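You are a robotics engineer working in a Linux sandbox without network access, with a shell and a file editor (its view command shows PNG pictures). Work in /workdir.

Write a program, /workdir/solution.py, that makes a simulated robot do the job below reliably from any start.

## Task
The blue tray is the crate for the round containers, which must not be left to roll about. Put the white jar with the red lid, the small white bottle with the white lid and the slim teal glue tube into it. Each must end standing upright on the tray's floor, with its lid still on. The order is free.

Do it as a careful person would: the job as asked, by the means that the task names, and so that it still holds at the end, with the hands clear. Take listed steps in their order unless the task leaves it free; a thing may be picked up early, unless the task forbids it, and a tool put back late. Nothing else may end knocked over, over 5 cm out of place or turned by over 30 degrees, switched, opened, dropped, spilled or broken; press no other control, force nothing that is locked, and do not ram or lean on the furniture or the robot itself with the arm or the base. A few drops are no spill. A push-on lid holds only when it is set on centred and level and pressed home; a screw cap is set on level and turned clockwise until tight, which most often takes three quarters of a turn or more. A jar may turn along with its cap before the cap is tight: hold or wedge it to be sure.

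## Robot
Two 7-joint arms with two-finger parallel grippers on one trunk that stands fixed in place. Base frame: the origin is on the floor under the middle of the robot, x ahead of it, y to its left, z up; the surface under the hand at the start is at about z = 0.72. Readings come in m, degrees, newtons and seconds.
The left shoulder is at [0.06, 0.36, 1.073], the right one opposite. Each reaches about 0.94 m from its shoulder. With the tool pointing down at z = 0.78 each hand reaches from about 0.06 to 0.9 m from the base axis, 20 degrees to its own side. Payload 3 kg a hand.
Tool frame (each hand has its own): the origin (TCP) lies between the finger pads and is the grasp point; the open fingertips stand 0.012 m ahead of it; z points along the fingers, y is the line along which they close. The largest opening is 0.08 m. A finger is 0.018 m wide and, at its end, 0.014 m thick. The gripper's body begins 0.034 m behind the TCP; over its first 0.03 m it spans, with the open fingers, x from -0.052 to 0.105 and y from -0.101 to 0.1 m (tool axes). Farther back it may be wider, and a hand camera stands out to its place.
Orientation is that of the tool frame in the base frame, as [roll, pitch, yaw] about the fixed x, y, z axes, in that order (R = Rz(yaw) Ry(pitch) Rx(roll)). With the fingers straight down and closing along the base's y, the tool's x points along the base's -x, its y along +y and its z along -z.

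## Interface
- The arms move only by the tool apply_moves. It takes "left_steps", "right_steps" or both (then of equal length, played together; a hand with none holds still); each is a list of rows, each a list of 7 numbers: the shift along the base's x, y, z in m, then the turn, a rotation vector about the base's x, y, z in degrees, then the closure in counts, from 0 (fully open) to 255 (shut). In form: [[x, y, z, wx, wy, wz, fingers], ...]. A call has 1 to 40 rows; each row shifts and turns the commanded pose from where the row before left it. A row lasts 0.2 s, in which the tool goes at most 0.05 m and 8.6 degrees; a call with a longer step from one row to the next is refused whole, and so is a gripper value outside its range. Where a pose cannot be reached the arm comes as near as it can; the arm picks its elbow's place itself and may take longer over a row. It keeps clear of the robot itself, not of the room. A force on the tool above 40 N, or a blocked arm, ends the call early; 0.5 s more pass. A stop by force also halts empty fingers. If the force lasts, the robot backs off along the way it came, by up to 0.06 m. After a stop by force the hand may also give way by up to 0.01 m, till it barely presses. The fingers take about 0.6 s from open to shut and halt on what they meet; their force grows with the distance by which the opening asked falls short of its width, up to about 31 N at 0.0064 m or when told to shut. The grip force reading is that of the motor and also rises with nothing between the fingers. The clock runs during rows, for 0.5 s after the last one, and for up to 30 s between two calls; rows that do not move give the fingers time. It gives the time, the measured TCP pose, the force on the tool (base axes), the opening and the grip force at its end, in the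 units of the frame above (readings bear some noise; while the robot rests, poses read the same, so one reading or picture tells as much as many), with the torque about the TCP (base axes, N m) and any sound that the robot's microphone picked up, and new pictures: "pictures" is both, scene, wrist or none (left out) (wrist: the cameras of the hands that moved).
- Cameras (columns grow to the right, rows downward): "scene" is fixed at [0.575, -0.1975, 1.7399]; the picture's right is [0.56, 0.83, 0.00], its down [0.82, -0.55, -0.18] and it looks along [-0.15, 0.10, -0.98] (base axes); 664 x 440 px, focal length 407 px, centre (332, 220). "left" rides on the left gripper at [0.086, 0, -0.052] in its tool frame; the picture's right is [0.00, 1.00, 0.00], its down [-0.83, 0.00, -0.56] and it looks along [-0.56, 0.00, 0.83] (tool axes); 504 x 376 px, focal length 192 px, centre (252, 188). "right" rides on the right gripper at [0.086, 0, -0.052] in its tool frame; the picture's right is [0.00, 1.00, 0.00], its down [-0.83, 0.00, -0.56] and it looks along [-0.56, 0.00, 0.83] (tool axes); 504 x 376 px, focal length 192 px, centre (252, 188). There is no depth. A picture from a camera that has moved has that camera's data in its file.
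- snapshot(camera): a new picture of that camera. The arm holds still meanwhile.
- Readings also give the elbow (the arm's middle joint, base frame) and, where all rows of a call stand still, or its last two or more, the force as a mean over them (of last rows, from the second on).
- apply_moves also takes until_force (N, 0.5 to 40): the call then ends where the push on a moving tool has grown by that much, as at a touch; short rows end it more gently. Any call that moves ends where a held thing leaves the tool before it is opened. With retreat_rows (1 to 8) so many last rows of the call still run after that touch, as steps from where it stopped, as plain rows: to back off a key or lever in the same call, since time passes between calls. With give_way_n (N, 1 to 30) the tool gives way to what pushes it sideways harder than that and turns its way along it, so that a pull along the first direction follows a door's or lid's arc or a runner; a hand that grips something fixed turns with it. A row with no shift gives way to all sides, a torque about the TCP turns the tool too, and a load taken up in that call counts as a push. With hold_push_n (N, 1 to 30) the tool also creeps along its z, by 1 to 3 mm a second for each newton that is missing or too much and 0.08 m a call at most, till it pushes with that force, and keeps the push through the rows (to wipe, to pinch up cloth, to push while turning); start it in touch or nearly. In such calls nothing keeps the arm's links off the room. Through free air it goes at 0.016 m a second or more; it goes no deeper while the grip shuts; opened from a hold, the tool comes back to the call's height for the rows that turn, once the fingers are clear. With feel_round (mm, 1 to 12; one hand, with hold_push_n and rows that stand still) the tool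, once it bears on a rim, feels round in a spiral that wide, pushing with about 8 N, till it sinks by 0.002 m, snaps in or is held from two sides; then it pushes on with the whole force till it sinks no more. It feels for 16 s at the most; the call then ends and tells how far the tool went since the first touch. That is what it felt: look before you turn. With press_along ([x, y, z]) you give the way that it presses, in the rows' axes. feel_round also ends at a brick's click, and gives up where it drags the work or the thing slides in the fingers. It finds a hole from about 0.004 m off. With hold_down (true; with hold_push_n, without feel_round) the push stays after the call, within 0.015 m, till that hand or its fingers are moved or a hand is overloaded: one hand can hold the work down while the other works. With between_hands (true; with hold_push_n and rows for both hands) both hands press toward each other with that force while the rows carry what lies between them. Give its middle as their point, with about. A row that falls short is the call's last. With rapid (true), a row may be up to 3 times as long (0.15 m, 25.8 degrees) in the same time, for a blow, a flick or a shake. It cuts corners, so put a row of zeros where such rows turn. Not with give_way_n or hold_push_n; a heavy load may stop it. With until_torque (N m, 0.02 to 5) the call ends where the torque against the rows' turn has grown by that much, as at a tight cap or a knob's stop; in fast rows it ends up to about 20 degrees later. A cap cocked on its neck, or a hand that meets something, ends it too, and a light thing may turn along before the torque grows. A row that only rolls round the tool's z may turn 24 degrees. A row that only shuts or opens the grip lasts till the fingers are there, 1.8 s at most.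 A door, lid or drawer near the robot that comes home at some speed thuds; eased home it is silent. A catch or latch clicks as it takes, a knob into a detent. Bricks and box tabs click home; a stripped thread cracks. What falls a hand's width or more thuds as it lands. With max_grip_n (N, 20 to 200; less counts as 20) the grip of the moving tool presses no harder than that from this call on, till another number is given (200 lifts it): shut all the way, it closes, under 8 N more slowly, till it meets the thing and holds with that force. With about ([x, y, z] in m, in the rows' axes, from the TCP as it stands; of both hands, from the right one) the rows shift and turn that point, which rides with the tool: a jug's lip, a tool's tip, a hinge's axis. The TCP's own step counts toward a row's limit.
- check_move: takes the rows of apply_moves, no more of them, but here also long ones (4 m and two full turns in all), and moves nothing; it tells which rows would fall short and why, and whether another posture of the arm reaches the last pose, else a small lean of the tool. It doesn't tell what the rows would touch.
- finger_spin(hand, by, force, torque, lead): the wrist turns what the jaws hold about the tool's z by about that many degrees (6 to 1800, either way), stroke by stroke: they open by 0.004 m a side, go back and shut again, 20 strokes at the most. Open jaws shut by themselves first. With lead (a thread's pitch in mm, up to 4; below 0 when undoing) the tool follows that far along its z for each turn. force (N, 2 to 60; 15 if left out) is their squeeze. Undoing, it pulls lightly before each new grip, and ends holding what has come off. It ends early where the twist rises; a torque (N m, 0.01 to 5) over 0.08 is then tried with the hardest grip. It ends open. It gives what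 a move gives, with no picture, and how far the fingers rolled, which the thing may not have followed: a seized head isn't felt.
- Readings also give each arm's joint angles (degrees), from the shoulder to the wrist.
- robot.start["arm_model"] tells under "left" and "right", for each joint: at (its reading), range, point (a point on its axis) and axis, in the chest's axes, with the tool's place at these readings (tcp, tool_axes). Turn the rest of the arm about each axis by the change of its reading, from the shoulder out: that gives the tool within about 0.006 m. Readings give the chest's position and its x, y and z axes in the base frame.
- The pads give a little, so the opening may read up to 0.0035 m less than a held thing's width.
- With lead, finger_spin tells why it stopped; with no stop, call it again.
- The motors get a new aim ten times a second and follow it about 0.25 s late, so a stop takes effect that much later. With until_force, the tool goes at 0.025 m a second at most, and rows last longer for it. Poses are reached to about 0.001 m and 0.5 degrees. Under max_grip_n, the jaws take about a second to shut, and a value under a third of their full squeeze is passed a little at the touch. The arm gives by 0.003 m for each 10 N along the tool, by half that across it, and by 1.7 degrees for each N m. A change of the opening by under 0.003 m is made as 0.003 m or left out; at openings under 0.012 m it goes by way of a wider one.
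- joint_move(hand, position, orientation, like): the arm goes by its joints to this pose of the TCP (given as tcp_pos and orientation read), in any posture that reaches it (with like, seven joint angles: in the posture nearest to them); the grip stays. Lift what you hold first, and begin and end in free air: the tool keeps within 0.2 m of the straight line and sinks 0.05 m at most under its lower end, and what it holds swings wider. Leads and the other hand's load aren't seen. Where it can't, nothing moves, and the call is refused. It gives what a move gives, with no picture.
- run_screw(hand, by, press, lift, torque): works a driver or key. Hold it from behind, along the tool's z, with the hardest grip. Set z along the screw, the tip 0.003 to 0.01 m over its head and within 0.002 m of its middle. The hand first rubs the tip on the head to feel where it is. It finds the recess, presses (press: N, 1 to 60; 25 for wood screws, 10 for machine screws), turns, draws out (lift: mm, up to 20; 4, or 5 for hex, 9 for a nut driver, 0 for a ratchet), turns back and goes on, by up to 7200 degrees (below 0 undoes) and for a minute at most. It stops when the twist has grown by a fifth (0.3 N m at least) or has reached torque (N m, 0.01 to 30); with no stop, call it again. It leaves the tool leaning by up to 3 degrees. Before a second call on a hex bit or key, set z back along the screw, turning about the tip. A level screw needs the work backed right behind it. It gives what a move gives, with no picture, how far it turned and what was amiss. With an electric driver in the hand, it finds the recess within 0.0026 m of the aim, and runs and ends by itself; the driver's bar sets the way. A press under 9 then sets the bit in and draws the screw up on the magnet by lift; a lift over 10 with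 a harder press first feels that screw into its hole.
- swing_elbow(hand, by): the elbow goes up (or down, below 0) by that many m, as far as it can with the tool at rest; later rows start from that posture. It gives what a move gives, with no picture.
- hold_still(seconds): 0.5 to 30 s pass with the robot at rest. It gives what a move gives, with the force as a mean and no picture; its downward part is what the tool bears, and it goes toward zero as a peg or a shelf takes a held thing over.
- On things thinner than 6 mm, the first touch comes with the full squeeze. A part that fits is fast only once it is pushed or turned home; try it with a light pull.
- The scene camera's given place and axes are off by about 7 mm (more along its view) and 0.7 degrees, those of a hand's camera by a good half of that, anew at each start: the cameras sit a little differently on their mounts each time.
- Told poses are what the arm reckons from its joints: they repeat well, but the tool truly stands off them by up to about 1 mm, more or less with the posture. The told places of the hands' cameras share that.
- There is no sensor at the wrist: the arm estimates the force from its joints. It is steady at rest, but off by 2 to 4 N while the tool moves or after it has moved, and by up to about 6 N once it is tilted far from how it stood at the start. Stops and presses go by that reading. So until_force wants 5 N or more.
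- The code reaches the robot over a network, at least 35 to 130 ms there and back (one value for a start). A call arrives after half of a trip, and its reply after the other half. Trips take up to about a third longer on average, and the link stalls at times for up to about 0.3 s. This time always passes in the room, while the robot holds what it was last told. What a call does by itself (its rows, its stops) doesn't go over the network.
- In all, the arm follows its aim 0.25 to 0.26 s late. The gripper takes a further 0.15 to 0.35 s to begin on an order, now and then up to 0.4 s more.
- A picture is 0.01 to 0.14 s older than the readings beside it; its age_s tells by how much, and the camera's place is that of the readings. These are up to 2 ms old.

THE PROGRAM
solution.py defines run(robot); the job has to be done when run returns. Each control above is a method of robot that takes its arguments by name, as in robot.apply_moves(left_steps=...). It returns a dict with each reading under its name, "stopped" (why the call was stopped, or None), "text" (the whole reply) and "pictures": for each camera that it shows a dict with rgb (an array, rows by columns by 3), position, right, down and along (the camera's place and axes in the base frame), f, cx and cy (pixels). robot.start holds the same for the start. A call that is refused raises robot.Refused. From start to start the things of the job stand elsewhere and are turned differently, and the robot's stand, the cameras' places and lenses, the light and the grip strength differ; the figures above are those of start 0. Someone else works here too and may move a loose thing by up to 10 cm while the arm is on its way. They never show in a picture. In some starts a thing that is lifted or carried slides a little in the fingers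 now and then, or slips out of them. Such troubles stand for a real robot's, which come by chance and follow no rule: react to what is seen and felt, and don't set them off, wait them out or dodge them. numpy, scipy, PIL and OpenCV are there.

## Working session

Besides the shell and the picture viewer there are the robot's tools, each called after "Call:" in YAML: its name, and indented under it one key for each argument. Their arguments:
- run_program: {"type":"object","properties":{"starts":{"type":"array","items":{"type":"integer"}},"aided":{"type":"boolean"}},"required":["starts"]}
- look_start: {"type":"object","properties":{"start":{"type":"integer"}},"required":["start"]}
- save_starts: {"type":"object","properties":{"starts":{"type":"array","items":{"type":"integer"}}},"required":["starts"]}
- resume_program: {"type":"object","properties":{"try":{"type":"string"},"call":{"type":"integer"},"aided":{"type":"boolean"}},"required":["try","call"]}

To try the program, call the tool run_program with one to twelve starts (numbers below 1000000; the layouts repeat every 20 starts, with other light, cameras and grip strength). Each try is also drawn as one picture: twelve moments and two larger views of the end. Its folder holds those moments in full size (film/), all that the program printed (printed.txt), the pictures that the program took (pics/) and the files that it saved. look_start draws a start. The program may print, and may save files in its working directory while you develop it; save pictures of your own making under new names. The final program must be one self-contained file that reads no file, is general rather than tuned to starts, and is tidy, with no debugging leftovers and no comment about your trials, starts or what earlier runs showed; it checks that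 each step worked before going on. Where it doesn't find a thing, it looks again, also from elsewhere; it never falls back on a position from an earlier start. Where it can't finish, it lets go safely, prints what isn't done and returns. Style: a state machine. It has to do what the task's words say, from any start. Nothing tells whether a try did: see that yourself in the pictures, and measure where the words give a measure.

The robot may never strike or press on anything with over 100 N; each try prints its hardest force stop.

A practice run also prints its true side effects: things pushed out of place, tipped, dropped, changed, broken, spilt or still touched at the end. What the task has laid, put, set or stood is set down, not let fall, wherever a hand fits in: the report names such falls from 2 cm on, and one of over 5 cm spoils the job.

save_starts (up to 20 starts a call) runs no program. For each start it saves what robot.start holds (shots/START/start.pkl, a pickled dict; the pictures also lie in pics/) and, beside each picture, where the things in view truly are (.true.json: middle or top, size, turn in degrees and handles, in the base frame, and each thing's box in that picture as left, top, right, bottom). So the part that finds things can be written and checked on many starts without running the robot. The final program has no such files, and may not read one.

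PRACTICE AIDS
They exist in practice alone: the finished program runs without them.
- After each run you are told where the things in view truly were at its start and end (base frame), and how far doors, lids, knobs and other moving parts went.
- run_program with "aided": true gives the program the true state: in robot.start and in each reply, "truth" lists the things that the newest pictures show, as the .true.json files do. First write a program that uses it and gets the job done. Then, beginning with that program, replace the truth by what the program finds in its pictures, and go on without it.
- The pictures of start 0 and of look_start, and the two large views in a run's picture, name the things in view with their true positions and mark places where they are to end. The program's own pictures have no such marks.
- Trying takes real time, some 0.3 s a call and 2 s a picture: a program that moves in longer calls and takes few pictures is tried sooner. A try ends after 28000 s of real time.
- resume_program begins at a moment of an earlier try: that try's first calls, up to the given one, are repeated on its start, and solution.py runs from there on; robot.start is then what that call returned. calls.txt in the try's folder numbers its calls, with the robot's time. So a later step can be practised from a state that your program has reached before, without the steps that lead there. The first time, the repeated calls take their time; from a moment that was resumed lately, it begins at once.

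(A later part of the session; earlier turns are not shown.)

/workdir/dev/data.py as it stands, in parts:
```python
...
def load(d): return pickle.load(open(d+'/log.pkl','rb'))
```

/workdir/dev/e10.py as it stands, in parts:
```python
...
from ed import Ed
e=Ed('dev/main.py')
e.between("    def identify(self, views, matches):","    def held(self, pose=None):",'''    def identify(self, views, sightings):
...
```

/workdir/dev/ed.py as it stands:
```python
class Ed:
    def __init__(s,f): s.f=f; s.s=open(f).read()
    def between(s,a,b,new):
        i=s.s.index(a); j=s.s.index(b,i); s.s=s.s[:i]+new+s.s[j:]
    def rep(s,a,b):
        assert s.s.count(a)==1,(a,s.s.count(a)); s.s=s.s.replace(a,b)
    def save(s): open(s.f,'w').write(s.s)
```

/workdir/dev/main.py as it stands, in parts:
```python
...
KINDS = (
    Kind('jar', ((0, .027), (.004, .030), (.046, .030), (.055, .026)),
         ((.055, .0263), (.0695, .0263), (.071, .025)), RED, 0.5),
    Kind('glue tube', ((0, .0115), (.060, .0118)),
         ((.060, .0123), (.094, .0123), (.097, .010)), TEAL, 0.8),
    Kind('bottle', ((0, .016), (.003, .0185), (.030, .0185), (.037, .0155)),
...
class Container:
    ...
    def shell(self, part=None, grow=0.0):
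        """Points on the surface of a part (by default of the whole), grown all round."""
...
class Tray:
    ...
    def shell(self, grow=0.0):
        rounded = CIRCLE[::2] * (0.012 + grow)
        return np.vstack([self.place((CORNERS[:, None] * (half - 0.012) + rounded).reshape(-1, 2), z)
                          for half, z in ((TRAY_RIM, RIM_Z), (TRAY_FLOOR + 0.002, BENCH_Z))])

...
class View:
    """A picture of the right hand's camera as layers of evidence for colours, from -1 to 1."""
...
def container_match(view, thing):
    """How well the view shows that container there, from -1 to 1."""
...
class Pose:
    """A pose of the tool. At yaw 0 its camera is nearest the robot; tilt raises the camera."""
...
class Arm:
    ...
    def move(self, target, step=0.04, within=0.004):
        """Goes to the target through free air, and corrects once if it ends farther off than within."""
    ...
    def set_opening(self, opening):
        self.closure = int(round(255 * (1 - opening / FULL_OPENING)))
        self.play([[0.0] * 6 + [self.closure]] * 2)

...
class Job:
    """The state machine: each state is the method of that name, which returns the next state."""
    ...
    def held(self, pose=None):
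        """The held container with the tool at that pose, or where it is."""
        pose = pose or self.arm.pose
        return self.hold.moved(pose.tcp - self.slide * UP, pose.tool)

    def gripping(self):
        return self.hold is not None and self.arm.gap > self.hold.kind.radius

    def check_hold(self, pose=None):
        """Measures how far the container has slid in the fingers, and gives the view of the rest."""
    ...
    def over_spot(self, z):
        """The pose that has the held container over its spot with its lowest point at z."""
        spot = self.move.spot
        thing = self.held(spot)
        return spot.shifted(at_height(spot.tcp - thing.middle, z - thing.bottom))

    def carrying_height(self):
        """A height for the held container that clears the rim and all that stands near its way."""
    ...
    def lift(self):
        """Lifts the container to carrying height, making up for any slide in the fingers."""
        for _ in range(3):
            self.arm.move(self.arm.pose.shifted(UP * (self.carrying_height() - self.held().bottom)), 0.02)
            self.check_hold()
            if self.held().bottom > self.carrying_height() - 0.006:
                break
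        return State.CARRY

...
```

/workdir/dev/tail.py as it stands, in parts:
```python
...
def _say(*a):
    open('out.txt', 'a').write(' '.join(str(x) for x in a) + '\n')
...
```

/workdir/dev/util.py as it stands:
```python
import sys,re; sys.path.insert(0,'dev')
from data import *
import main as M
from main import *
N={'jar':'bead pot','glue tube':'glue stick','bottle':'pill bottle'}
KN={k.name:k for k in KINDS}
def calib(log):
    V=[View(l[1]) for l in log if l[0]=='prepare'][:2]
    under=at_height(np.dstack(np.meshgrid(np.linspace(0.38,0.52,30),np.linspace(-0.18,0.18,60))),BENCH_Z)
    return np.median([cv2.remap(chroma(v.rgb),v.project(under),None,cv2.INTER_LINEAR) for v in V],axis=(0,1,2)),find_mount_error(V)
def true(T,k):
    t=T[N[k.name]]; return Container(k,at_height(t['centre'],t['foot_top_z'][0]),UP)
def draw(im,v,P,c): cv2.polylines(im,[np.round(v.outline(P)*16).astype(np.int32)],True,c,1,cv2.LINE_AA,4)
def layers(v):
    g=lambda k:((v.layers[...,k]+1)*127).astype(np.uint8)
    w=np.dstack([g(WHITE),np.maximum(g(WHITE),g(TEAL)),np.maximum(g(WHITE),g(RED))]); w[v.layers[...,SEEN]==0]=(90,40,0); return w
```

```bash
cd /workdir && python dev/stats.py 'runs/008*'; grep -n -v truth runs/008_start39/out.txt | awk '/LIFT/{c++} c>=1' | cut -c1-230 | grep -n -B12 -A75 'left the tool' | head -130
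```

```text
008_start28 ['CARRY BOTTLE slide 0.007 m 0.83', 'false bottle 0.73 in APPROACH JAR [ 0.6238 -0.2222  0.724 ] [0. 0. 1.]']
008_start29 ['false bottle 0.72 in APPROACH BOTTLE [ 0.4533 -0.0356  0.7385] [-0.69  0.72  0.  ]']
008_start33 ['CARRY BOTTLE slide 0.028 m 0.25']
008_start34 ['CARRY BOTTLE slide 0.009 m 0.96', 'SET_DOWN BOTTLE slide 0.01 m 0.94', 'false bottle 0.61 in APPROACH JAR [0.6787 0.2735 0.7385] [ 0.15 -0.99  0.  ]', 'false bottle 0.56 in APPROACH GLUE TUBE [ 0.7171 -0.2099  0.7425] [-0.55  0.83  0.  ]']
008_start35 ['CARRY BOTTLE slide 0.005 m 0.51']
008_start37 ['LIFT BOTTLE slide 0.006 m 0.76', 'LIFT BOTTLE slide 0.006 m 0.77', 'CARRY BOTTLE slide 0.006 m 0.92', 'SET_DOWN BOTTLE slide 0.006 m 0.93', 'false bottle 0.61 in APPROACH JAR [0.6774 0.2487 0.7385] [ 0.99 -0.12  0.  ]']
109-191:     apply 2 t 131.6 [0.5127, -0.1497, 0.8559] [-179.9, 0.2, -175.1] gap 0.0801 F [-0.1, 1.7, 1.0]  
110-192:    #28 apply 1 t 132.4 [0.5122, -0.1501, 0.855] [-180.0, 0.2, -175.2] gap 0.0801 F [0.2, 1.2, 1.2]  
111-194:      contain jar 0.85 (array([ 0.7115, -0.0884,  0.724 ]), array([0., 0., 1.]))
112-195:      contain glue tube 0.83 (array([ 0.5106, -0.1508,  0.72  ]), array([0., 0., 1.]))
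113-196:      contain bottle 0.87 (array([ 0.6904, -0.174 ,  0.724 ]), array([0., 0., 1.]))
114-197:GRASP GLUE TUBE
115-198:     apply 2 t 134.5 [0.5122, -0.1501, 0.855] [-180.0, 0.2, -175.2] gap 0.0801 F [0.4, 1.4, 1.4]  
116-199:     apply 1 t 135.3 [0.5113, -0.1512, 0.855] [-180.0, 0.2, -175.2] gap 0.0801 F [0.8, 1.7, 0.9]  
117-200:     apply 14 t 138.7 [0.51, -0.1509, 0.791] [-179.9, -0.4, -175.2] gap 0.0801 F [-0.3, 2.6, 0.3]  
118-201:    #29 apply 1 t 139.5 [0.5101, -0.1509, 0.7909] [-179.9, -0.4, -175.2] gap 0.0801 F [-0.2, 2.7, 0.2]  
119-203:     apply 2 t 141.1 [0.5101, -0.1509, 0.7909] [-180.0, -0.4, -175.2] gap 0.0238 F [-0.3, 2.7, 0.5]  
120-204:LIFT GLUE TUBE
121:205:     apply 6 t 142.7 [0.5093, -0.1509, 0.8894] [180.0, -0.2, -175.1] gap 0.0 F [-0.6, 1.1, 0.4] stopped in row 6 (right hand): the held thing left the tool; the commanded pose is now the measured one 
122:206:  !! stopped in row 6 (right hand): the held thing left the tool; the commanded pose is now the measured one
123-207:RECOVER GLUE TUBE
124-208:     apply 2 t 144.3 [0.5095, -0.1512, 0.8895] [180.0, -0.3, -175.2] gap 0.0801 F [-1.0, 0.6, -0.3]  
125-209:SURVEY GLUE TUBE
126-210:     apply 3 t 145.5 [0.5091, -0.1513, 0.9596] [180.0, -0.3, -175.2] gap 0.0801 F [-0.7, -1.1, -0.4]  
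127-211:     apply 5 t 147.1 [0.6821, -0.0953, 0.9604] [-179.9, -0.1, -179.8] gap 0.0801 F [-0.9, 2.3, 0.1]  
128-212:    #30 apply 1 t 147.8 [0.6818, -0.0951, 0.96] [180.0, 0.1, -179.8] gap 0.0801 F [-0.7, 2.1, 0.3]  
129-214:     apply 3 t 149.2 [0.682, -0.1952, 0.9603] [-180.0, 0.1, 179.8] gap 0.0801 F [1.1, 1.5, -0.1]  
130-215:    #31 apply 1 t 150.0 [0.6818, -0.1949, 0.9602] [-179.9, 0.1, 179.9] gap 0.0801 F [0.8, 1.0, 0.1]  
131-217:      contain jar 0.86 (array([ 0.7064, -0.0911,  0.724 ]), array([0., 0., 1.]))
132-218:      contain glue tube -1.0 None
133-219:      contain bottle 0.85 (array([ 0.6853, -0.1756,  0.724 ]), array([0., 0., 1.]))
134-220:      tray 0.96 (array([ 0.7216, -0.1453]), 2.6)
135-221:     apply 8 t 153.8 [0.3803, -0.1599, 1.0297] [-179.9, 0.2, 179.8] gap 0.0801 F [0.2, 0.1, -0.6]  
136-222:    #32 apply 1 t 154.6 [0.3803, -0.16, 1.0296] [-179.9, 0.1, 179.8] gap 0.0801 F [0.4, 0.3, -0.9]  
137-224:      contain jar 0.43 (array([ 0.7135, -0.0875,  0.724 ]), array([0., 0., 1.]))
138-225:      contain glue tube 0.42 (array([ 0.5007, -0.1507,  0.7323]), array([-0.98, -0.18,  0.  ]))
139-226:      contain bottle 0.48 (array([0.6396, 0.0878, 0.7385]), array([ 0.9 , -0.43,  0.  ]))
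140-227:      tray 0.83 (array([ 0.7229, -0.1444]), 2.9)
141-228:     apply 5 t 157.6 [0.3797, 0.0203, 1.0305] [180.0, -0.1, -179.8] gap 0.0801 F [0.8, 0.8, -0.3]  
142-229:    #33 apply 1 t 158.4 [0.3798, 0.0203, 1.0305] [179.8, -0.1, -179.7] gap 0.0801 F [0.7, 0.9, -0.6]  
143-231:      contain jar 0.43 (array([ 0.7148, -0.0913,  0.724 ]), array([0., 0., 1.]))
144-232:      contain glue tube 0.83 (array([ 0.5019, -0.1526,  0.7323]), array([-0.99, -0.17,  0.  ]))
145-233:      contain bottle 0.5 (array([0.6623, 0.2166, 0.7385]), array([-0.15, -0.99,  0.  ]))
146-234:      tray 0.81 (array([ 0.7309, -0.1424]), 183.4)
147-235:PLAN GLUE TUBE
148-236:APPROACH GLUE TUBE
149-237:     apply 6 t 161.9 [0.4465, -0.1626, 0.9097] [-180.0, -0.2, -170.3] gap 0.0801 F [-0.4, 2.8, 1.0]  
150-238:    #34 apply 1 t 162.7 [0.4463, -0.1623, 0.91] [-179.9, -0.1, -170.4] gap 0.0801 F [-0.6, 2.5, 0.8]  
151-240:      contain glue tube 0.88 (array([ 0.4994, -0.1507,  0.7323]), array([-0.98, -0.19,  0.  ]))
152-241:     apply 3 t 164.1 [0.4471, -0.1611, 0.8017] [179.9, 0.1, -170.4] gap 0.0801 F [-0.8, 0.0, 0.3]  
153-242:    #35 apply 1 t 164.9 [0.447, -0.1616, 0.8018] [179.8, 0.1, -170.5] gap 0.0801 F [-0.6, 0.0, -0.2]  
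154-244:      contain jar -1.0 None
155-245:      contain glue tube 0.89 (array([ 0.4998, -0.1513,  0.7323]), array([-0.98, -0.18,  0.  ]))
156-246:      contain bottle 0.53 (array([ 0.6919, -0.173 ,  0.724 ]), array([0., 0., 1.]))
157-247:GRASP GLUE TUBE
158-248:     apply 2 t 166.9 [0.4471, -0.1616, 0.8018] [179.8, 0.1, -170.5] gap 0.0549 F [-0.6, -0.1, -0.3]  
159-249:     apply 3 t 168.7 [0.4442, -0.1617, 0.8023] [-179.9, 19.9, -169.6] gap 0.0549 F [-0.1, 0.6, 0.0]  
160-250:     apply 14 t 172.0 [0.4442, -0.1614, 0.7377] [-179.9, 19.9, -169.1] gap 0.0549 F [-0.7, 1.6, -0.1]  
161-251:    #36 apply 1 t 172.8 [0.4442, -0.1614, 0.7378] [-179.9, 19.8, -169.1] gap 0.0549 F [-0.6, 1.8, 0.0]  
162-253:     apply 2 t 174.3 [0.4442, -0.1614, 0.7377] [-179.9, 19.8, -169.1] gap 0.0234 F [-0.7, 1.7, 0.1]  
163-254:LIFT GLUE TUBE
164-255:     apply 6 t 176.1 [0.4441, -0.1624, 0.8473] [-179.9, 19.8, -169.2] gap 0.0234 F [-0.4, 0.4, -0.8]  
165-256:    #37 apply 1 t 176.8 [0.4443, -0.1621, 0.8472] [-179.9, 19.8, -169.1] gap 0.0234 F [0.0, 0.2, -0.5]  
166-258:      slide glue tube 0.81 -0.001
167-259:CARRY GLUE TUBE
168-260:     apply 18 t 181.1 [0.4424, -0.161, 0.8872] [-179.7, -69.9, 109.4] gap 0.0234 F [-0.4, 2.0, -2.3]  
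169-261:    #38 apply 1 t 182.0 [0.4423, -0.1622, 0.8871] [-179.7, -69.8, 109.5] gap 0.0234 F [-0.3, 1.7, -2.0]  
170-263:      slide glue tube 0.83 -0.002
171-264:SET_DOWN GLUE TUBE
172-265:     apply 1 t 182.8 [0.4423, -0.1621, 0.8871] [-179.7, -69.8, 109.5] gap 0.0234 F [-0.5, 1.6, -2.1]  
173-266:     apply 21 t 187.6 [0.4424, -0.1616, 0.7817] [-179.7, -69.9, 110.1] gap 0.0234 F [0.8, 0.8, 0.4]  
174-267:     apply 22 t 189.2 [0.4428, -0.1619, 0.7766] [179.8, -70.3, 110.5] gap 0.0234 F [-0.5, 1.0, 0.8] stopped in row 5 (right hand): the force on the tool changed by as much as was asked; the commanded pose now l 
175-268:    #39 apply 1 t 190.0 [0.4428, -0.1619, 0.7766] [179.8, -70.3, 110.5] gap 0.0234 F [-0.4, 1.3, 0.8]  
176-270:      slide glue tube 0.79 -0.001
177-271:RELEASE GLUE TUBE
178-272:     apply 2 t 191.6 [0.4428, -0.1619, 0.7766] [179.8, -70.3, 110.5] gap 0.0385 F [-0.8, 1.5, 0.3]  
179-273:     apply 5 t 193.2 [0.457, -0.2013, 0.7916] [179.8, -70.3, 110.5] gap 0.0385 F [-0.3, 3.1, -1.3]  
180-274:     apply 4 t 194.6 [0.4571, -0.2017, 0.8894] [179.9, -69.9, 110.2] gap 0.0385 F [0.6, 2.4, -0.3]  
181-275:     apply 2 t 196.5 [0.4572, -0.2013, 0.8899] [179.8, -70.1, 110.4] gap 0.0801 F [0.9, 2.9, 0.3]  
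182-276:SURVEY GLUE TUBE
183-277:     apply 3 t 197.7 [0.4569, -0.2017, 0.9598] [179.8, -69.9, 110.3] gap 0.0801 F [-0.1, 1.0, -1.1]  
184-278:     apply 15 t 201.3 [0.682, -0.0951, 0.96] [-179.8, -0.5, -179.7] gap 0.0801 F [-0.3, 1.8, -0.8]  
185-279:    #40 apply 1 t 202.1 [0.682, -0.0951, 0.96] [-179.9, -0.3, -179.8] gap 0.0801 F [-0.2, 1.7, -0.4]  
186-281:     apply 3 t 203.3 [0.6807, -0.1949, 0.9603] [179.9, -0.1, 179.9] gap 0.0801 F [0.5, 1.7, -1.0]  
187-282:    #41 apply 1 t 204.1 [0.6814, -0.1953, 0.9596] [-179.9, -0.2, 179.8] gap 0.0801 F [0.6, 1.1, 0.1]  
188-284:      contain jar 0.86 (array([ 0.706 , -0.0913,  0.724 ]), array([0., 0., 1.]))
189-285:      contain glue tube -1.0 None
190-286:      contain bottle 0.86 (array([ 0.685 , -0.1753,  0.724 ]), array([0., 0., 1.]))
191-287:      tray 0.96 (array([ 0.7217, -0.1451]), 2.7)
192-288:     apply 8 t 207.8 [0.3801, -0.161, 1.0305] [-180.0, 0.5, 179.6] gap 0.0801 F [0.4, 1.5, -1.1]  
193-289:    #42 apply 1 t 208.6 [0.3801, -0.1608, 1.0303] [180.0, 0.1, 179.7] gap 0.0801 F [0.2, 1.4, -1.3]  
194-291:      contain jar 0.43 (array([ 0.7117, -0.0874,  0.724 ]), array([0., 0., 1.]))
195-292:      contain glue tube 0.38 (array([ 0.4411, -0.1559,  0.72  ]), array([0., 0., 1.]))
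196-293:      contain bottle 0.48 (array([0.6398, 0.086 , 0.7385]), array([ 0.92, -0.4 ,  0.  ]))
197-294:      tray 0.84 (array([ 0.7218, -0.1445]), 2.6)Traceback (most recent call last):
  File "/workdir/dev/stats.py", line 11, in <module>
    if 'heard' in l or 'left the tool' in l or 'limit' in l: ev.append(st+': '+l.split(']')[-2][-60:].strip()+l.split(']')[-1][:70].strip())
                                                                               ~~~~~~~~~~~~^^^^
IndexError: list index out of range
```

View /workdir/runs/008_start39/film.png

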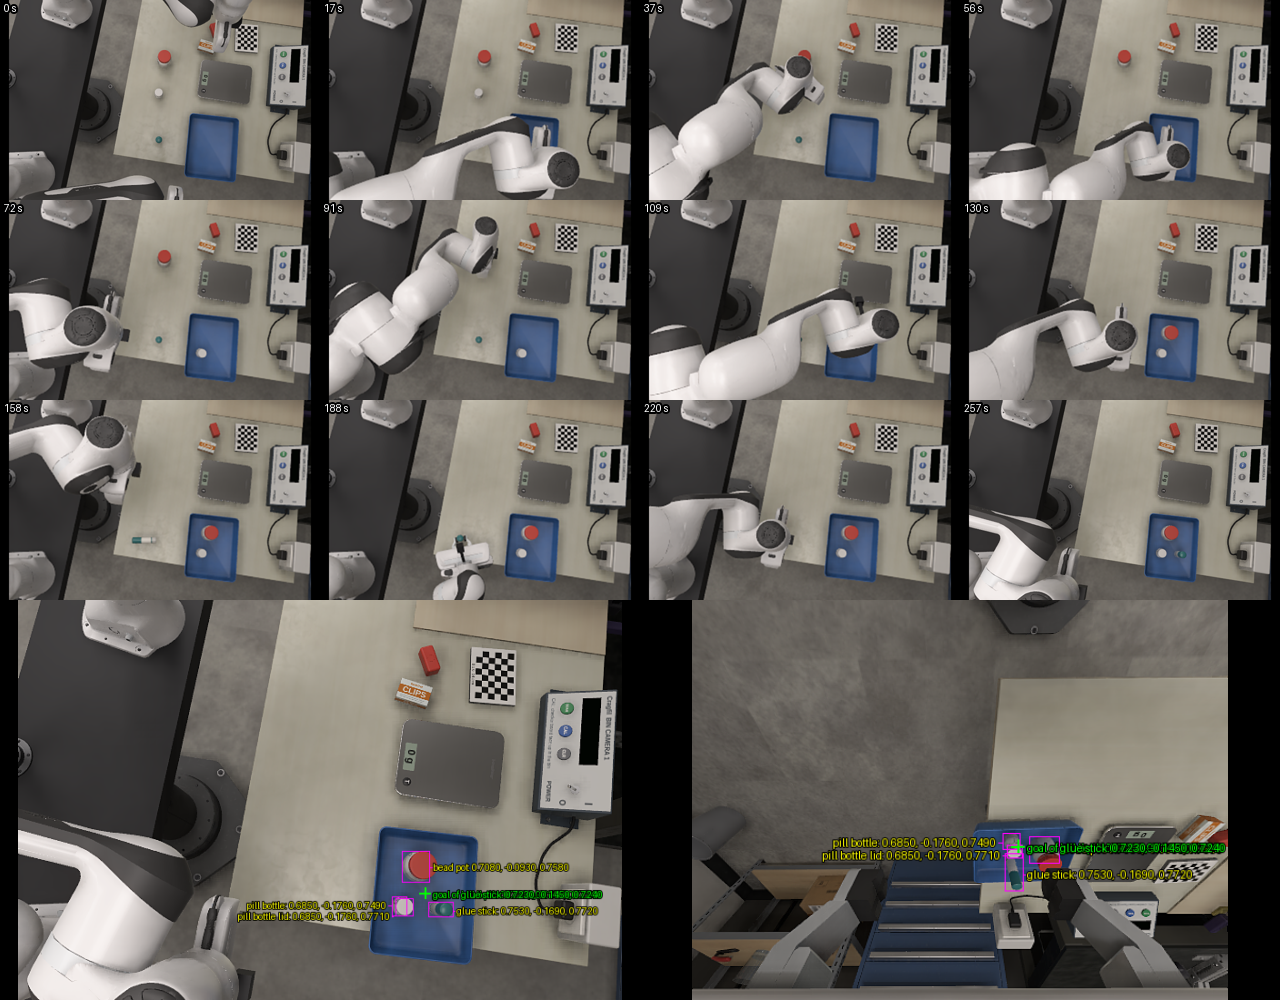

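```bash
cd /workdir && sed -i "s/    if 'heard' in l or 'left the tool' in l or 'limit' in l: ev/    if '!!' not in l and ('heard' in l or 'left the tool' in l or 'limit' in l): ev/" dev/stats.py && python dev/stats.py 'runs/008*' | cut -c1-330; grep -n -A3 -B4 'slide bottle 0.25' runs/008_start33/out.txt | cut -c1-250; grep -n -B3 'contain bottle 0.72' runs/008_start29/out.txt | cut -c1-250; grep -n -B6 'contain bottle 0.73' runs/008_start28/out.txt | cut -c1-250; cat dev/mont.py dev/data.py
```

```text
008_start28 ['CARRY BOTTLE slide 0.007 m 0.83', 'false bottle 0.73 in APPROACH JAR [ 0.6238 -0.2222  0.724 ] [0. 0. 1.]']
008_start29 ['false bottle 0.72 in APPROACH BOTTLE [ 0.4533 -0.0356  0.7385] [-0.69  0.72  0.  ]']
008_start33 ['CARRY BOTTLE slide 0.028 m 0.25']
008_start34 ['CARRY BOTTLE slide 0.009 m 0.96', 'SET_DOWN BOTTLE slide 0.01 m 0.94', 'false bottle 0.61 in APPROACH JAR [0.6787 0.2735 0.7385] [ 0.15 -0.99  0.  ]', 'false bottle 0.56 in APPROACH GLUE TUBE [ 0.7171 -0.2099  0.7425] [-0.55  0.83  0.  ]']
008_start35 ['CARRY BOTTLE slide 0.005 m 0.51']
008_start37 ['LIFT BOTTLE slide 0.006 m 0.76', 'LIFT BOTTLE slide 0.006 m 0.77', 'CARRY BOTTLE slide 0.006 m 0.92', 'SET_DOWN BOTTLE slide 0.006 m 0.93', 'false bottle 0.61 in APPROACH JAR [0.6774 0.2487 0.7385] [ 0.99 -0.12  0.  ]']
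008_start39 ['LIFT GLUE TUBE: gap 0.0 F [-0.6, 1.1, 0.4stopped in row 6 (right hand): the held thing left the tool; the comm', 'LIFT GLUE TUBE  !! stopped in row 6 (right hand): the held thing left the tool; the ']
('bottle', 'APPROACH', 'FALSE') 8 match [0.44 0.46 0.53 0.73] mean [ 47.8 214.5] min [-58.4 -70.3] max [188.6 417.5]
('bottle', 'APPROACH', 'ok') 15 match [0.53 0.69 0.79 0.88] mean [ 3.5 -0.8] min [-1.2 -8.6] max [9.4 5.3]
('bottle', 'APPROACH*', 'FALSE') 1 match [0.72 0.72 0.72 0.72] mean [ 4.4 -3.9] min [ 4.4 -3.9] max [ 4.4 -3.9]
('bottle', 'APPROACH*', 'ok') 21 match [0.69 0.75 0.78 0.87] mean [-0.1  0.6] min [-1.5 -1.5] max [2.1 2.6]
('bottle', 'SURVEY', 'FALSE') 64 match [0.4  0.43 0.48 0.55] mean [ 85.1 154.8] min [-188.2 -142.5] max [527.7 367.6]
('bottle', 'SURVEY', 'ok') 51 match [0.36 0.58 0.79 0.87] mean [-0.5  1.2] min [-3.8 -2.8] max [5.1 8.2]
('bottle', 'slide', '') 34 match [0.25 0.64 0.83 0.98] mean [3.3 0. ] min [-3.  0.] max [28.  0.]
('glue tube', 'APPROACH', 'ok') 2 match [0.67 0.67 0.68 0.69] mean [ 0.  -2.5] min [-0.2 -3.9] max [ 0.3 -1.1]
('glue tube', 'APPROACH*', 'ok') 26 match [0.76 0.78 0.83 0.89] mean [-0.3  0.2] min [-1.7 -0.8] max [0.9 1.8]
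('glue tube', 'SURVEY', 'FALSE') 3 match [0.39 0.4  0.42 0.42] mean [38.4 14.3] min [6.  6.4] max [55.2 19. ]
('glue tube', 'SURVEY', 'ok') 86 match [0.33 0.37 0.68 0.9 ] mean [-0.  -0.3] min [-4.9 -7.9] max [9.1 4.6]
('glue tube', 'slide', '') 36 match [0.79 0.8  0.86 0.96] mean [-0.1  0. ] min [-2.  0.] max [3. 0.]
('jar', 'APPROACH', 'FALSE') 2 match [0.34 0.34 0.34 0.35] mean [-65.1 424.7] min [-117.2  412.2] max [-13.  437.2]
('jar', 'APPROACH', 'ok') 15 match [0.58 0.63 0.75 0.86] mean [1.  2.1] min [-3.3 -1.9] max [4.8 7.5]
('jar', 'APPROACH*', 'ok') 22 match [0.82 0.83 0.84 0.86] mean [-1.6 -0.2] min [-3.  -1.5] max [-0.3  1.1]
('jar', 'SURVEY', 'FALSE') 7 match [0.37 0.37 0.39 0.41] mean [-35.2 468.8] min [-110.7  422.2] max [ 74.1 500.3]
('jar', 'SURVEY', 'ok') 88 match [0.36 0.38 0.74 0.88] mean [-0.5  1.1] min [-5.4 -8.5] max [7.  7.9]
('jar', 'slide', '') 33 match [0.75 0.8  0.89 0.96] mean [-1.  0.] min [-3.  0.] max [1. 0.]
('spot', 'True', '') 33 match [0.78 0.82 0.93 0.98] mean [  3. 100.] min [  0. 100.] max [ 13. 100.]
209-CARRY BOTTLE
210-     apply 15 t 144.7 [0.6107, -0.1861, 0.8827] [180.0, -0.1, -90.9] gap 0.035 F [1.8, 3.4, 1.0]  
211-    #31 apply 1 t 145.5 [0.6107, -0.186, 0.8827] [-180.0, -0.1, -90.4] gap 0.035 F [1.4, 3.9, 0.9]  
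212-        truth [('bead', [0.644, -0.081, 0.758], 0), ('glue', [0.566, -0.063, 0.772], 0), ('pill', [0.611, -0.186, 0.88], 0), ('sort', [0.616, -0.116, 0.74], 0)]
213:      slide bottle 0.25 0.028
214-      spotcheck True 0.95 0.98 [2. 0.] 1.0 1029
215-SET_DOWN BOTTLE
216-     apply 1 t 146.4 [0.6102, -0.1847, 0.883] [-180.0, -0.1, -90.4] gap 0.035 F [0.7, 3.4, 0.4]  
21-        truth [('bead', [0.431, 0.137, 0.754], 0), ('glue', [0.417, -0.066, 0.768], 0), ('pill', [0.431, -0.013, 0.745], 0), ('sort', [0.592, -0.169, 0.74], 0)]
22-      contain jar -1.0 None
23-      contain glue tube 0.14 (array([ 0.7284, -0.2859,  0.72  ]), array([0., 0., 1.]))
24:      contain bottle 0.72 (array([ 0.4286, -0.0101,  0.72  ]), array([0., 0., 1.]))
--
95-        truth [('bead', [0.646, -0.17, 0.758], 0), ('glue', [0.417, -0.066, 0.768], 0), ('pill', [0.431, -0.013, 0.745], 0), ('sort', [0.592, -0.169, 0.74], 0)]
96-      contain jar 0.84 (array([ 0.646 , -0.1684,  0.724 ]), array([0., 0., 1.]))
97-      contain glue tube 0.42 (array([ 0.4609, -0.0889,  0.7323]), array([-0.79,  0.61,  0.  ]))
98:      contain bottle 0.72 (array([ 0.4277, -0.0092,  0.72  ]), array([0., 0., 1.]))
--
187-     apply 7 t 130.2 [0.4272, -0.0089, 0.9091] [-179.9, 0.2, 133.5] gap 0.0801 F [-0.3, 2.7, -1.4]  
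188-    #27 apply 1 t 131.0 [0.4272, -0.0091, 0.9093] [-179.9, 0.3, 133.6] gap 0.0801 F [0.1, 2.4, -1.8]  
189-        truth [('bead', [0.646, -0.17, 0.758], 0), ('glue', [0.596, -0.118, 0.772], 0), ('pill', [0.431, -0.013, 0.745], 0), ('sort', [0.592, -0.169, 0.74], 0)]
190:      contain bottle 0.72 (array([ 0.4533, -0.0356,  0.7385]), array([-0.69,  0.72,  0.  ]))
190-      contain jar 0.84 (array([0.4307, 0.0862, 0.72  ]), array([0., 0., 1.]))
191-     apply 3 t 131.9 [0.432, 0.0865, 0.8285] [-179.8, 0.1, -179.6] gap 0.08 F [-0.3, 1.8, -1.2]  
192-    #28 apply 1 t 132.7 [0.4319, 0.0864, 0.8287] [-179.8, 0.2, -179.6] gap 0.08 F [-0.3, 2.0, -0.8]  
193-        truth [('bead', [0.431, 0.087, 0.754], 0), ('glue', [0.74, -0.243, 0.772], 0), ('pill', [0.609, -0.204, 0.749], 0), ('sort', [0.685, -0.205, 0.74], 0)]
194-      contain jar 0.84 (array([0.4306, 0.0863, 0.72  ]), array([0., 0., 1.]))
195-      contain glue tube 0.2 (array([ 0.5725, -0.2778,  0.7363]), array([0.02, 1.  , 0.  ]))
196:      contain bottle 0.73 (array([ 0.6238, -0.2222,  0.724 ]), array([0., 0., 1.]))
import pickle, sys
from PIL import Image, ImageDraw
log=pickle.load(open(sys.argv[1]+'/log.pkl','rb'))
idx=[int(a) for a in sys.argv[3:]]
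W=Image.new('RGB',(504*3,376*((len(idx)+2)//3)))
for j,i in enumerate(idx):
    tag,rep,T=log[i]
    im=Image.fromarray(rep['pictures']['right']['rgb']); ImageDraw.Draw(im).text((5,5),f'{i} {tag}',fill=(255,0,0))
    W.paste(im,(504*(j%3),376*(j//3)))
W.save(sys.argv[2])
import pickle, glob, numpy as np
def runs(pat='runs/00[234]_*'):
    return sorted(glob.glob(pat), key=lambda d:(int(d.split('start')[1]), d))
def load(d): return pickle.load(open(d+'/log.pkl','rb'))
```

```bash
cd /workdir && cat > dev/t5.py <<'EOF'
exec(open('dev/util.py').read())
rows=[]
args=sys.argv[1:]
A=[];B=[]
for a in args:
    d,i,k=a.split(':'); log=load('runs/'+d); c=calib(log); tag,rep,T=log[int(i)]; v=View(rep,*c); t=true(T,KN[k])
    im=v.rgb[...,::-1].copy(); w=layers(v)
    for x in (w,): draw(x,v,t.shell(),(0,200,255))
    print(a,tag,round(float(container_match(v,t)),2), c[0])
    A.append(im);B.append(w)
cv2.imwrite('dev/a.png',np.vstack([np.hstack(A),np.hstack(B)]))
EOF
python dev/t5.py 008_start33:31:bottle 008_start29:27:bottle 008_start28:28:bottle
```

```text
008_start33:31:bottle carry bottle 0.08 [ 0.0883192  -0.11950843]
008_start29:27:bottle approach bottle 0.71 [-0.01718817 -0.04245117]
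008_start28:28:bottle approach jar 0.4 [ 0.03637041 -0.14979978]
```

View /workdir/dev/a.png

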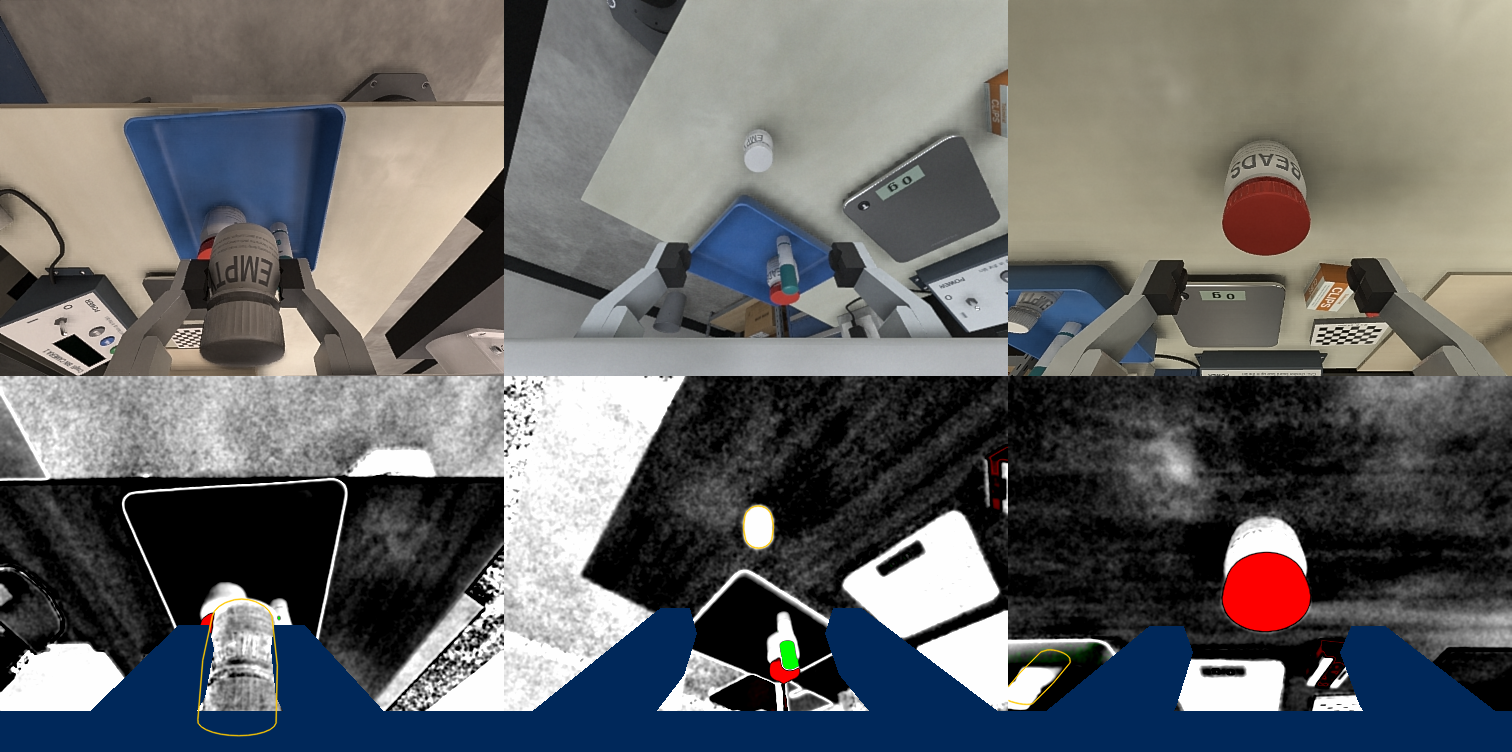

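```bash
cd /workdir && cat > dev/e11.py <<'EOF'
import sys; sys.path.insert(0,'dev')
from ed import Ed
e=Ed('dev/main.py')
e.rep('''        self.check_hold()
        if abs(self.held().bottom - z) > 0.014:
''','''        if not self.gripping() or abs(self.held().bottom - z) > 0.006:
            self.check_hold()
        if abs(self.held().bottom - z) > 0.014:
''')
e.save()
EOF
python dev/e11.py; cat > dev/moved.py <<'EOF'
import sys; sys.path.insert(0,'dev')
from data import *
for d in sorted(sum([glob.glob(p) for p in sys.argv[1:]],[])):
    try: log=load(d)
    except Exception as e: continue
    last={};ev=[]
    for i,(tag,rep,T) in enumerate(log):
        for n,t in T.items():
            c=np.array(t['centre'])
            if n in last and np.linalg.norm(c-last[n])>.004 and abs(c[2]-last[n][2])<.002 and c[2]<.8 and 'lid' not in n: ev.append((i,tag,n,last[n].tolist(),c.tolist()))
            last[n]=c
    if ev: print(d,ev[:4])
EOF
python dev/moved.py 'runs/00[2-8]*' | cut -c1-400
```

```text
runs/002_start0 [(18, 'touch', 'glue stick', [0.672, -0.16, 0.772], [0.678, -0.168, 0.773]), (18, 'touch', 'sorting tray', [0.621, -0.219, 0.74], [0.626, -0.229, 0.74])]
runs/002_start1 [(19, 'open', 'glue stick', [0.676, -0.144, 0.772], [0.677, -0.15, 0.773]), (19, 'open', 'sorting tray', [0.625, -0.205, 0.74], [0.626, -0.214, 0.74])]
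runs/003_start3 [(23, 'up', 'pill bottle', [0.721, -0.292, 0.749], [0.721, -0.298, 0.749]), (23, 'up', 'glue stick', [0.864, -0.284, 0.772], [0.863, -0.288, 0.772]), (23, 'up', 'sorting tray', [0.805, -0.244, 0.74], [0.803, -0.25, 0.74])]
runs/003_start6 [(23, 'up', 'pill bottle', [0.701, -0.243, 0.749], [0.701, -0.248, 0.749]), (23, 'up', 'sorting tray', [0.769, -0.175, 0.74], [0.769, -0.18, 0.74])]
runs/003_start7 [(23, 'up', 'bead pot', [0.809, -0.094, 0.758], [0.806, -0.097, 0.758]), (23, 'up', 'pill bottle', [0.716, -0.166, 0.749], [0.715, -0.17, 0.749]), (23, 'up', 'sorting tray', [0.805, -0.129, 0.74], [0.803, -0.134, 0.74])]
runs/003_start8 [(23, 'up', 'pill bottle', [0.602, -0.251, 0.749], [0.601, -0.256, 0.749]), (23, 'up', 'sorting tray', [0.685, -0.205, 0.74], [0.683, -0.209, 0.74])]
runs/003_start9 [(7, 'carry', 'sorting tray', [0.592, -0.169, 0.74], [0.798, -0.24, 0.74]), (8, 'touch', 'sorting tray', [0.798, -0.24, 0.74], [0.802, -0.256, 0.74]), (16, 'up', 'bead pot', [0.796, -0.222, 0.758], [0.793, -0.213, 0.758]), (22, 'touch', 'sorting tray', [0.803, -0.256, 0.74], [0.802, -0.292, 0.74])]
runs/004_start18 [(16, 'up', 'bead pot', [0.645, -0.163, 0.758], [0.645, -0.17, 0.758])]
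runs/006_start20 [(13, 'survey jar', 'bead pot', [0.672, -0.198, 0.758], [0.672, -0.205, 0.758])]
runs/008_start34 [(23, 'survey jar', 'bead pot', [0.7, -0.193, 0.758], [0.694, -0.188, 0.758])]
```

```bash
cd /workdir && awk '/GRASP JAR/{p=1} p{print; n++} n>36{exit}' runs/008_start34/out.txt | cut -c1-220; echo; awk '/SET_DOWN JAR/{p=1} p{print; n++} n>17{exit}' runs/006_start20/out.txt | cut -c1-220
```

```text
GRASP JAR
     apply 2 t 81.8 [0.3795, 0.1386, 0.8289] [-179.8, 0.0, 177.3] gap 0.0799 F [0.5, -0.6, -1.0]  
     apply 1 t 82.5 [0.3789, 0.137, 0.829] [179.8, -0.2, 177.8] gap 0.0799 F [1.9, 0.0, -0.8]  
     apply 14 t 85.9 [0.3795, 0.1375, 0.7648] [-179.8, 0.0, 177.3] gap 0.0799 F [0.9, -0.1, 0.1]  
    #19 apply 1 t 86.6 [0.3796, 0.1374, 0.7648] [-179.8, 0.0, 177.3] gap 0.0799 F [0.9, -0.1, 0.1]  
        truth [('bead', [0.381, 0.137, 0.754], 0), ('glue', [0.317, -0.218, 0.768], 0), ('pill', [0.741, -0.118, 0.749], 0), ('sort', [0.722, -0.147, 0.74], 0)]
     apply 2 t 88.5 [0.3786, 0.1369, 0.7648] [-180.0, 0.3, 177.3] gap 0.0588 F [2.4, 1.0, -0.3]  
LIFT JAR
     apply 5 t 90.0 [0.3789, 0.1368, 0.8565] [-180.0, 0.3, 177.3] gap 0.0588 F [1.0, 2.1, -0.3]  
    #20 apply 1 t 90.8 [0.379, 0.1369, 0.8564] [-180.0, 0.3, 177.3] gap 0.0588 F [0.7, 2.2, -0.1]  
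        truth [('bead', [0.381, 0.137, 0.846], 0), ('glue', [0.317, -0.218, 0.768], 0), ('pill', [0.741, -0.118, 0.749], 0), ('sort', [0.722, -0.147, 0.74], 0)]
      slide jar 0.86 0.0
CARRY JAR
     apply 16 t 94.9 [0.6973, -0.1939, 0.8567] [-179.9, 0.1, -133.3] gap 0.0581 F [0.3, 0.2, 0.7]  
    #21 apply 1 t 95.6 [0.6972, -0.1939, 0.8566] [-179.9, 0.1, -133.3] gap 0.0581 F [0.2, 0.3, 0.5]  
        truth [('bead', [0.699, -0.192, 0.846], 0), ('glue', [0.317, -0.218, 0.768], 0), ('pill', [0.741, -0.118, 0.749], 0), ('sort', [0.722, -0.147, 0.74], 0)]
      slide jar 0.92 -0.001
      spotcheck True 0.93 0.97 [ 2. -1.] 1.0 2812
SET_DOWN JAR
     apply 1 t 96.5 [0.698, -0.1947, 0.8565] [179.9, -0.4, -132.8] gap 0.0581 F [0.9, -0.1, -1.7]  
     apply 17 t 100.5 [0.6982, -0.1946, 0.7771] [-179.9, 0.1, -132.7] gap 0.0581 F [2.2, -0.6, 0.7]  
     apply 23 t 102.5 [0.6984, -0.1945, 0.7687] [-179.9, 0.0, -132.8] gap 0.0581 F [0.9, 1.4, 0.4] stopped in row 7 (right hand): the force on the tool changed by as much as was asked; the commanded pose now l 
    #22 apply 1 t 103.2 [0.6985, -0.1945, 0.7687] [-180.0, 0.0, -132.8] gap 0.0581 F [0.9, 1.6, 0.3]  
        truth [('bead', [0.7, -0.193, 0.758], 0), ('glue', [0.317, -0.218, 0.768], 0), ('pill', [0.741, -0.118, 0.749], 0), ('sort', [0.722, -0.147, 0.74], 0)]
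      slide jar 0.91 -0.001
RELEASE JAR
     apply 2 t 104.7 [0.6978, -0.1949, 0.7686] [179.6, 0.2, -132.8] gap 0.0741 F [0.4, 1.3, -2.4]  
     apply 5 t 106.2 [0.698, -0.1947, 0.8131] [-180.0, 0.0, -132.7] gap 0.0741 F [2.0, 1.2, -0.6]  
     apply 4 t 107.6 [0.6986, -0.1944, 0.8904] [-179.9, 0.2, -132.8] gap 0.0741 F [2.0, 0.1, -0.4]  
     apply 2 t 108.9 [0.6986, -0.1945, 0.8906] [-179.9, 0.2, -132.8] gap 0.0799 F [1.8, 0.6, 0.0]  
SURVEY JAR
     apply 3 t 110.1 [0.6982, -0.1952, 0.9599] [-179.8, 0.2, -132.8] gap 0.0799 F [3.7, 0.9, -0.2]  
     apply 7 t 112.0 [0.6799, -0.0974, 0.9596] [-179.8, 0.1, 179.9] gap 0.0799 F [1.9, 1.4, 0.4]  
    #23 apply 1 t 112.8 [0.6795, -0.0969, 0.9594] [-179.9, 0.1, -179.8] gap 0.0799 F [2.1, 0.3, 0.6]  
        truth [('bead', [0.694, -0.188, 0.758], 0), ('glue', [0.317, -0.218, 0.768], 0), ('pill', [0.741, -0.118, 0.749], 0), ('sort', [0.722, -0.147, 0.74], 0)]
     apply 3 t 114.0 [0.6785, -0.1966, 0.9605] [179.6, -0.1, 179.9] gap 0.0799 F [1.2, 0.6, -0.3]  
    #24 apply 1 t 114.7 [0.6786, -0.1972, 0.9603] [179.7, -0.2, 179.8] gap 0.0799 F [2.0, 1.3, -0.1]  

SET_DOWN JAR
     apply 1 t 48.0 [0.6721, -0.1993, 0.8391] [179.9, 1.8, 180.0] gap 0.058 F [-1.4, 1.2, -0.9]  
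     apply 13 t 51.2 [0.67, -0.1986, 0.7745] [-180.0, 1.7, 179.7] gap 0.058 F [-0.2, 1.0, 2.1]  
     apply 22 t 53.2 [0.6714, -0.199, 0.7683] [-180.0, 1.7, 179.7] gap 0.058 F [-1.1, 1.2, 1.6] stopped in row 7 (right hand): the force on the tool changed by as much as was asked; the commanded pose now l 
    #12 apply 1 t 54.0 [0.6702, -0.1993, 0.7682] [-180.0, 1.6, 179.7] gap 0.058 F [-0.3, 1.0, 1.2]  
        truth [('bead', [0.672, -0.198, 0.758], 0), ('glue', [0.302, -0.222, 0.768], 0), ('pill', [0.431, -0.063, 0.745], 0), ('sort', [0.621, -0.219, 0.74], 0)]
      between jar 0.97 (array([ 0.6664, -0.1993,  0.7251]), array([ 0.01, -0.  ,  1.  ]))
RELEASE JAR
     apply 2 t 55.3 [0.6703, -0.1993, 0.7684] [-180.0, 1.7, 179.7] gap 0.0741 F [-0.5, 0.5, 1.6]  
     apply 5 t 57.0 [0.671, -0.1993, 0.8126] [-180.0, 1.7, 179.7] gap 0.0741 F [-0.7, 1.1, -0.5]  
     apply 4 t 58.4 [0.6706, -0.1995, 0.8906] [-180.0, 1.6, 179.6] gap 0.0741 F [-1.5, 0.8, 0.3]  
     apply 2 t 59.8 [0.6706, -0.1994, 0.8906] [-180.0, 1.6, 179.6] gap 0.08 F [-1.5, 1.2, 0.5]  
SURVEY JAR
     apply 3 t 61.2 [0.5791, -0.1712, 0.9597] [179.9, 0.2, 179.9] gap 0.08 F [0.2, 1.3, 1.9]  
    #13 apply 1 t 62.0 [0.5792, -0.1713, 0.9594] [179.9, 0.1, 179.9] gap 0.08 F [0.2, 1.0, 1.5]  
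        truth [('bead', [0.672, -0.205, 0.758], 0), ('glue', [0.302, -0.222, 0.768], 0), ('pill', [0.431, -0.063, 0.745], 0), ('sort', [0.621, -0.219, 0.74], 0)]
     apply 3 t 63.2 [0.5788, -0.2704, 0.9607] [179.7, 0.1, -180.0] gap 0.08 F [-0.2, 3.1, 0.8]  
    #14 apply 1 t 64.0 [0.5788, -0.2701, 0.9607] [179.9, 0.1, 179.9] gap 0.08 F [-0.8, 2.3, 0.7]  
```

```bash
cd /workdir && cat > dev/stage_drop.py <<'EOF'


# ======== staged drops (development only)
def _before(job):
    seed = int(job.robot.start['pictures']['scene']['rgb'].sum()) % 100003
    rng = np.random.default_rng(seed)
    todo = {k: rng.uniform(*_RANGE) for k in KINDS if rng.random() < _P}
    _say('      staged', {k.name: round(v, 2) for k, v in todo.items()})
    real = Job.carry
    def carry(self):
        if self.hold.kind in todo:
            share = max(0, todo.pop(self.hold.kind))
            a, b = self.arm.pose, self.over_spot(max(self.carrying_height(), self.held().bottom))
            self.arm.move(Pose(a.tcp + min(share, 1) * (b.tcp - a.tcp), a.yaw + min(share, 1) * (b.yaw - a.yaw), rng.uniform(-.25, .25)), 0.03)
            _say('  !! staged drop', self.hold.kind.name, round(share, 2))
            self.arm.set_opening(self.hold.kind.narrow_opening); self.arm.set_opening(0)
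        return real(self)
    Job.carry = carry
EOF
(cat dev/main.py dev/tail.py dev/stage_drop.py; echo "_RANGE=(-1,0); _P=1") > solution.py
```

```text
(no output)
```

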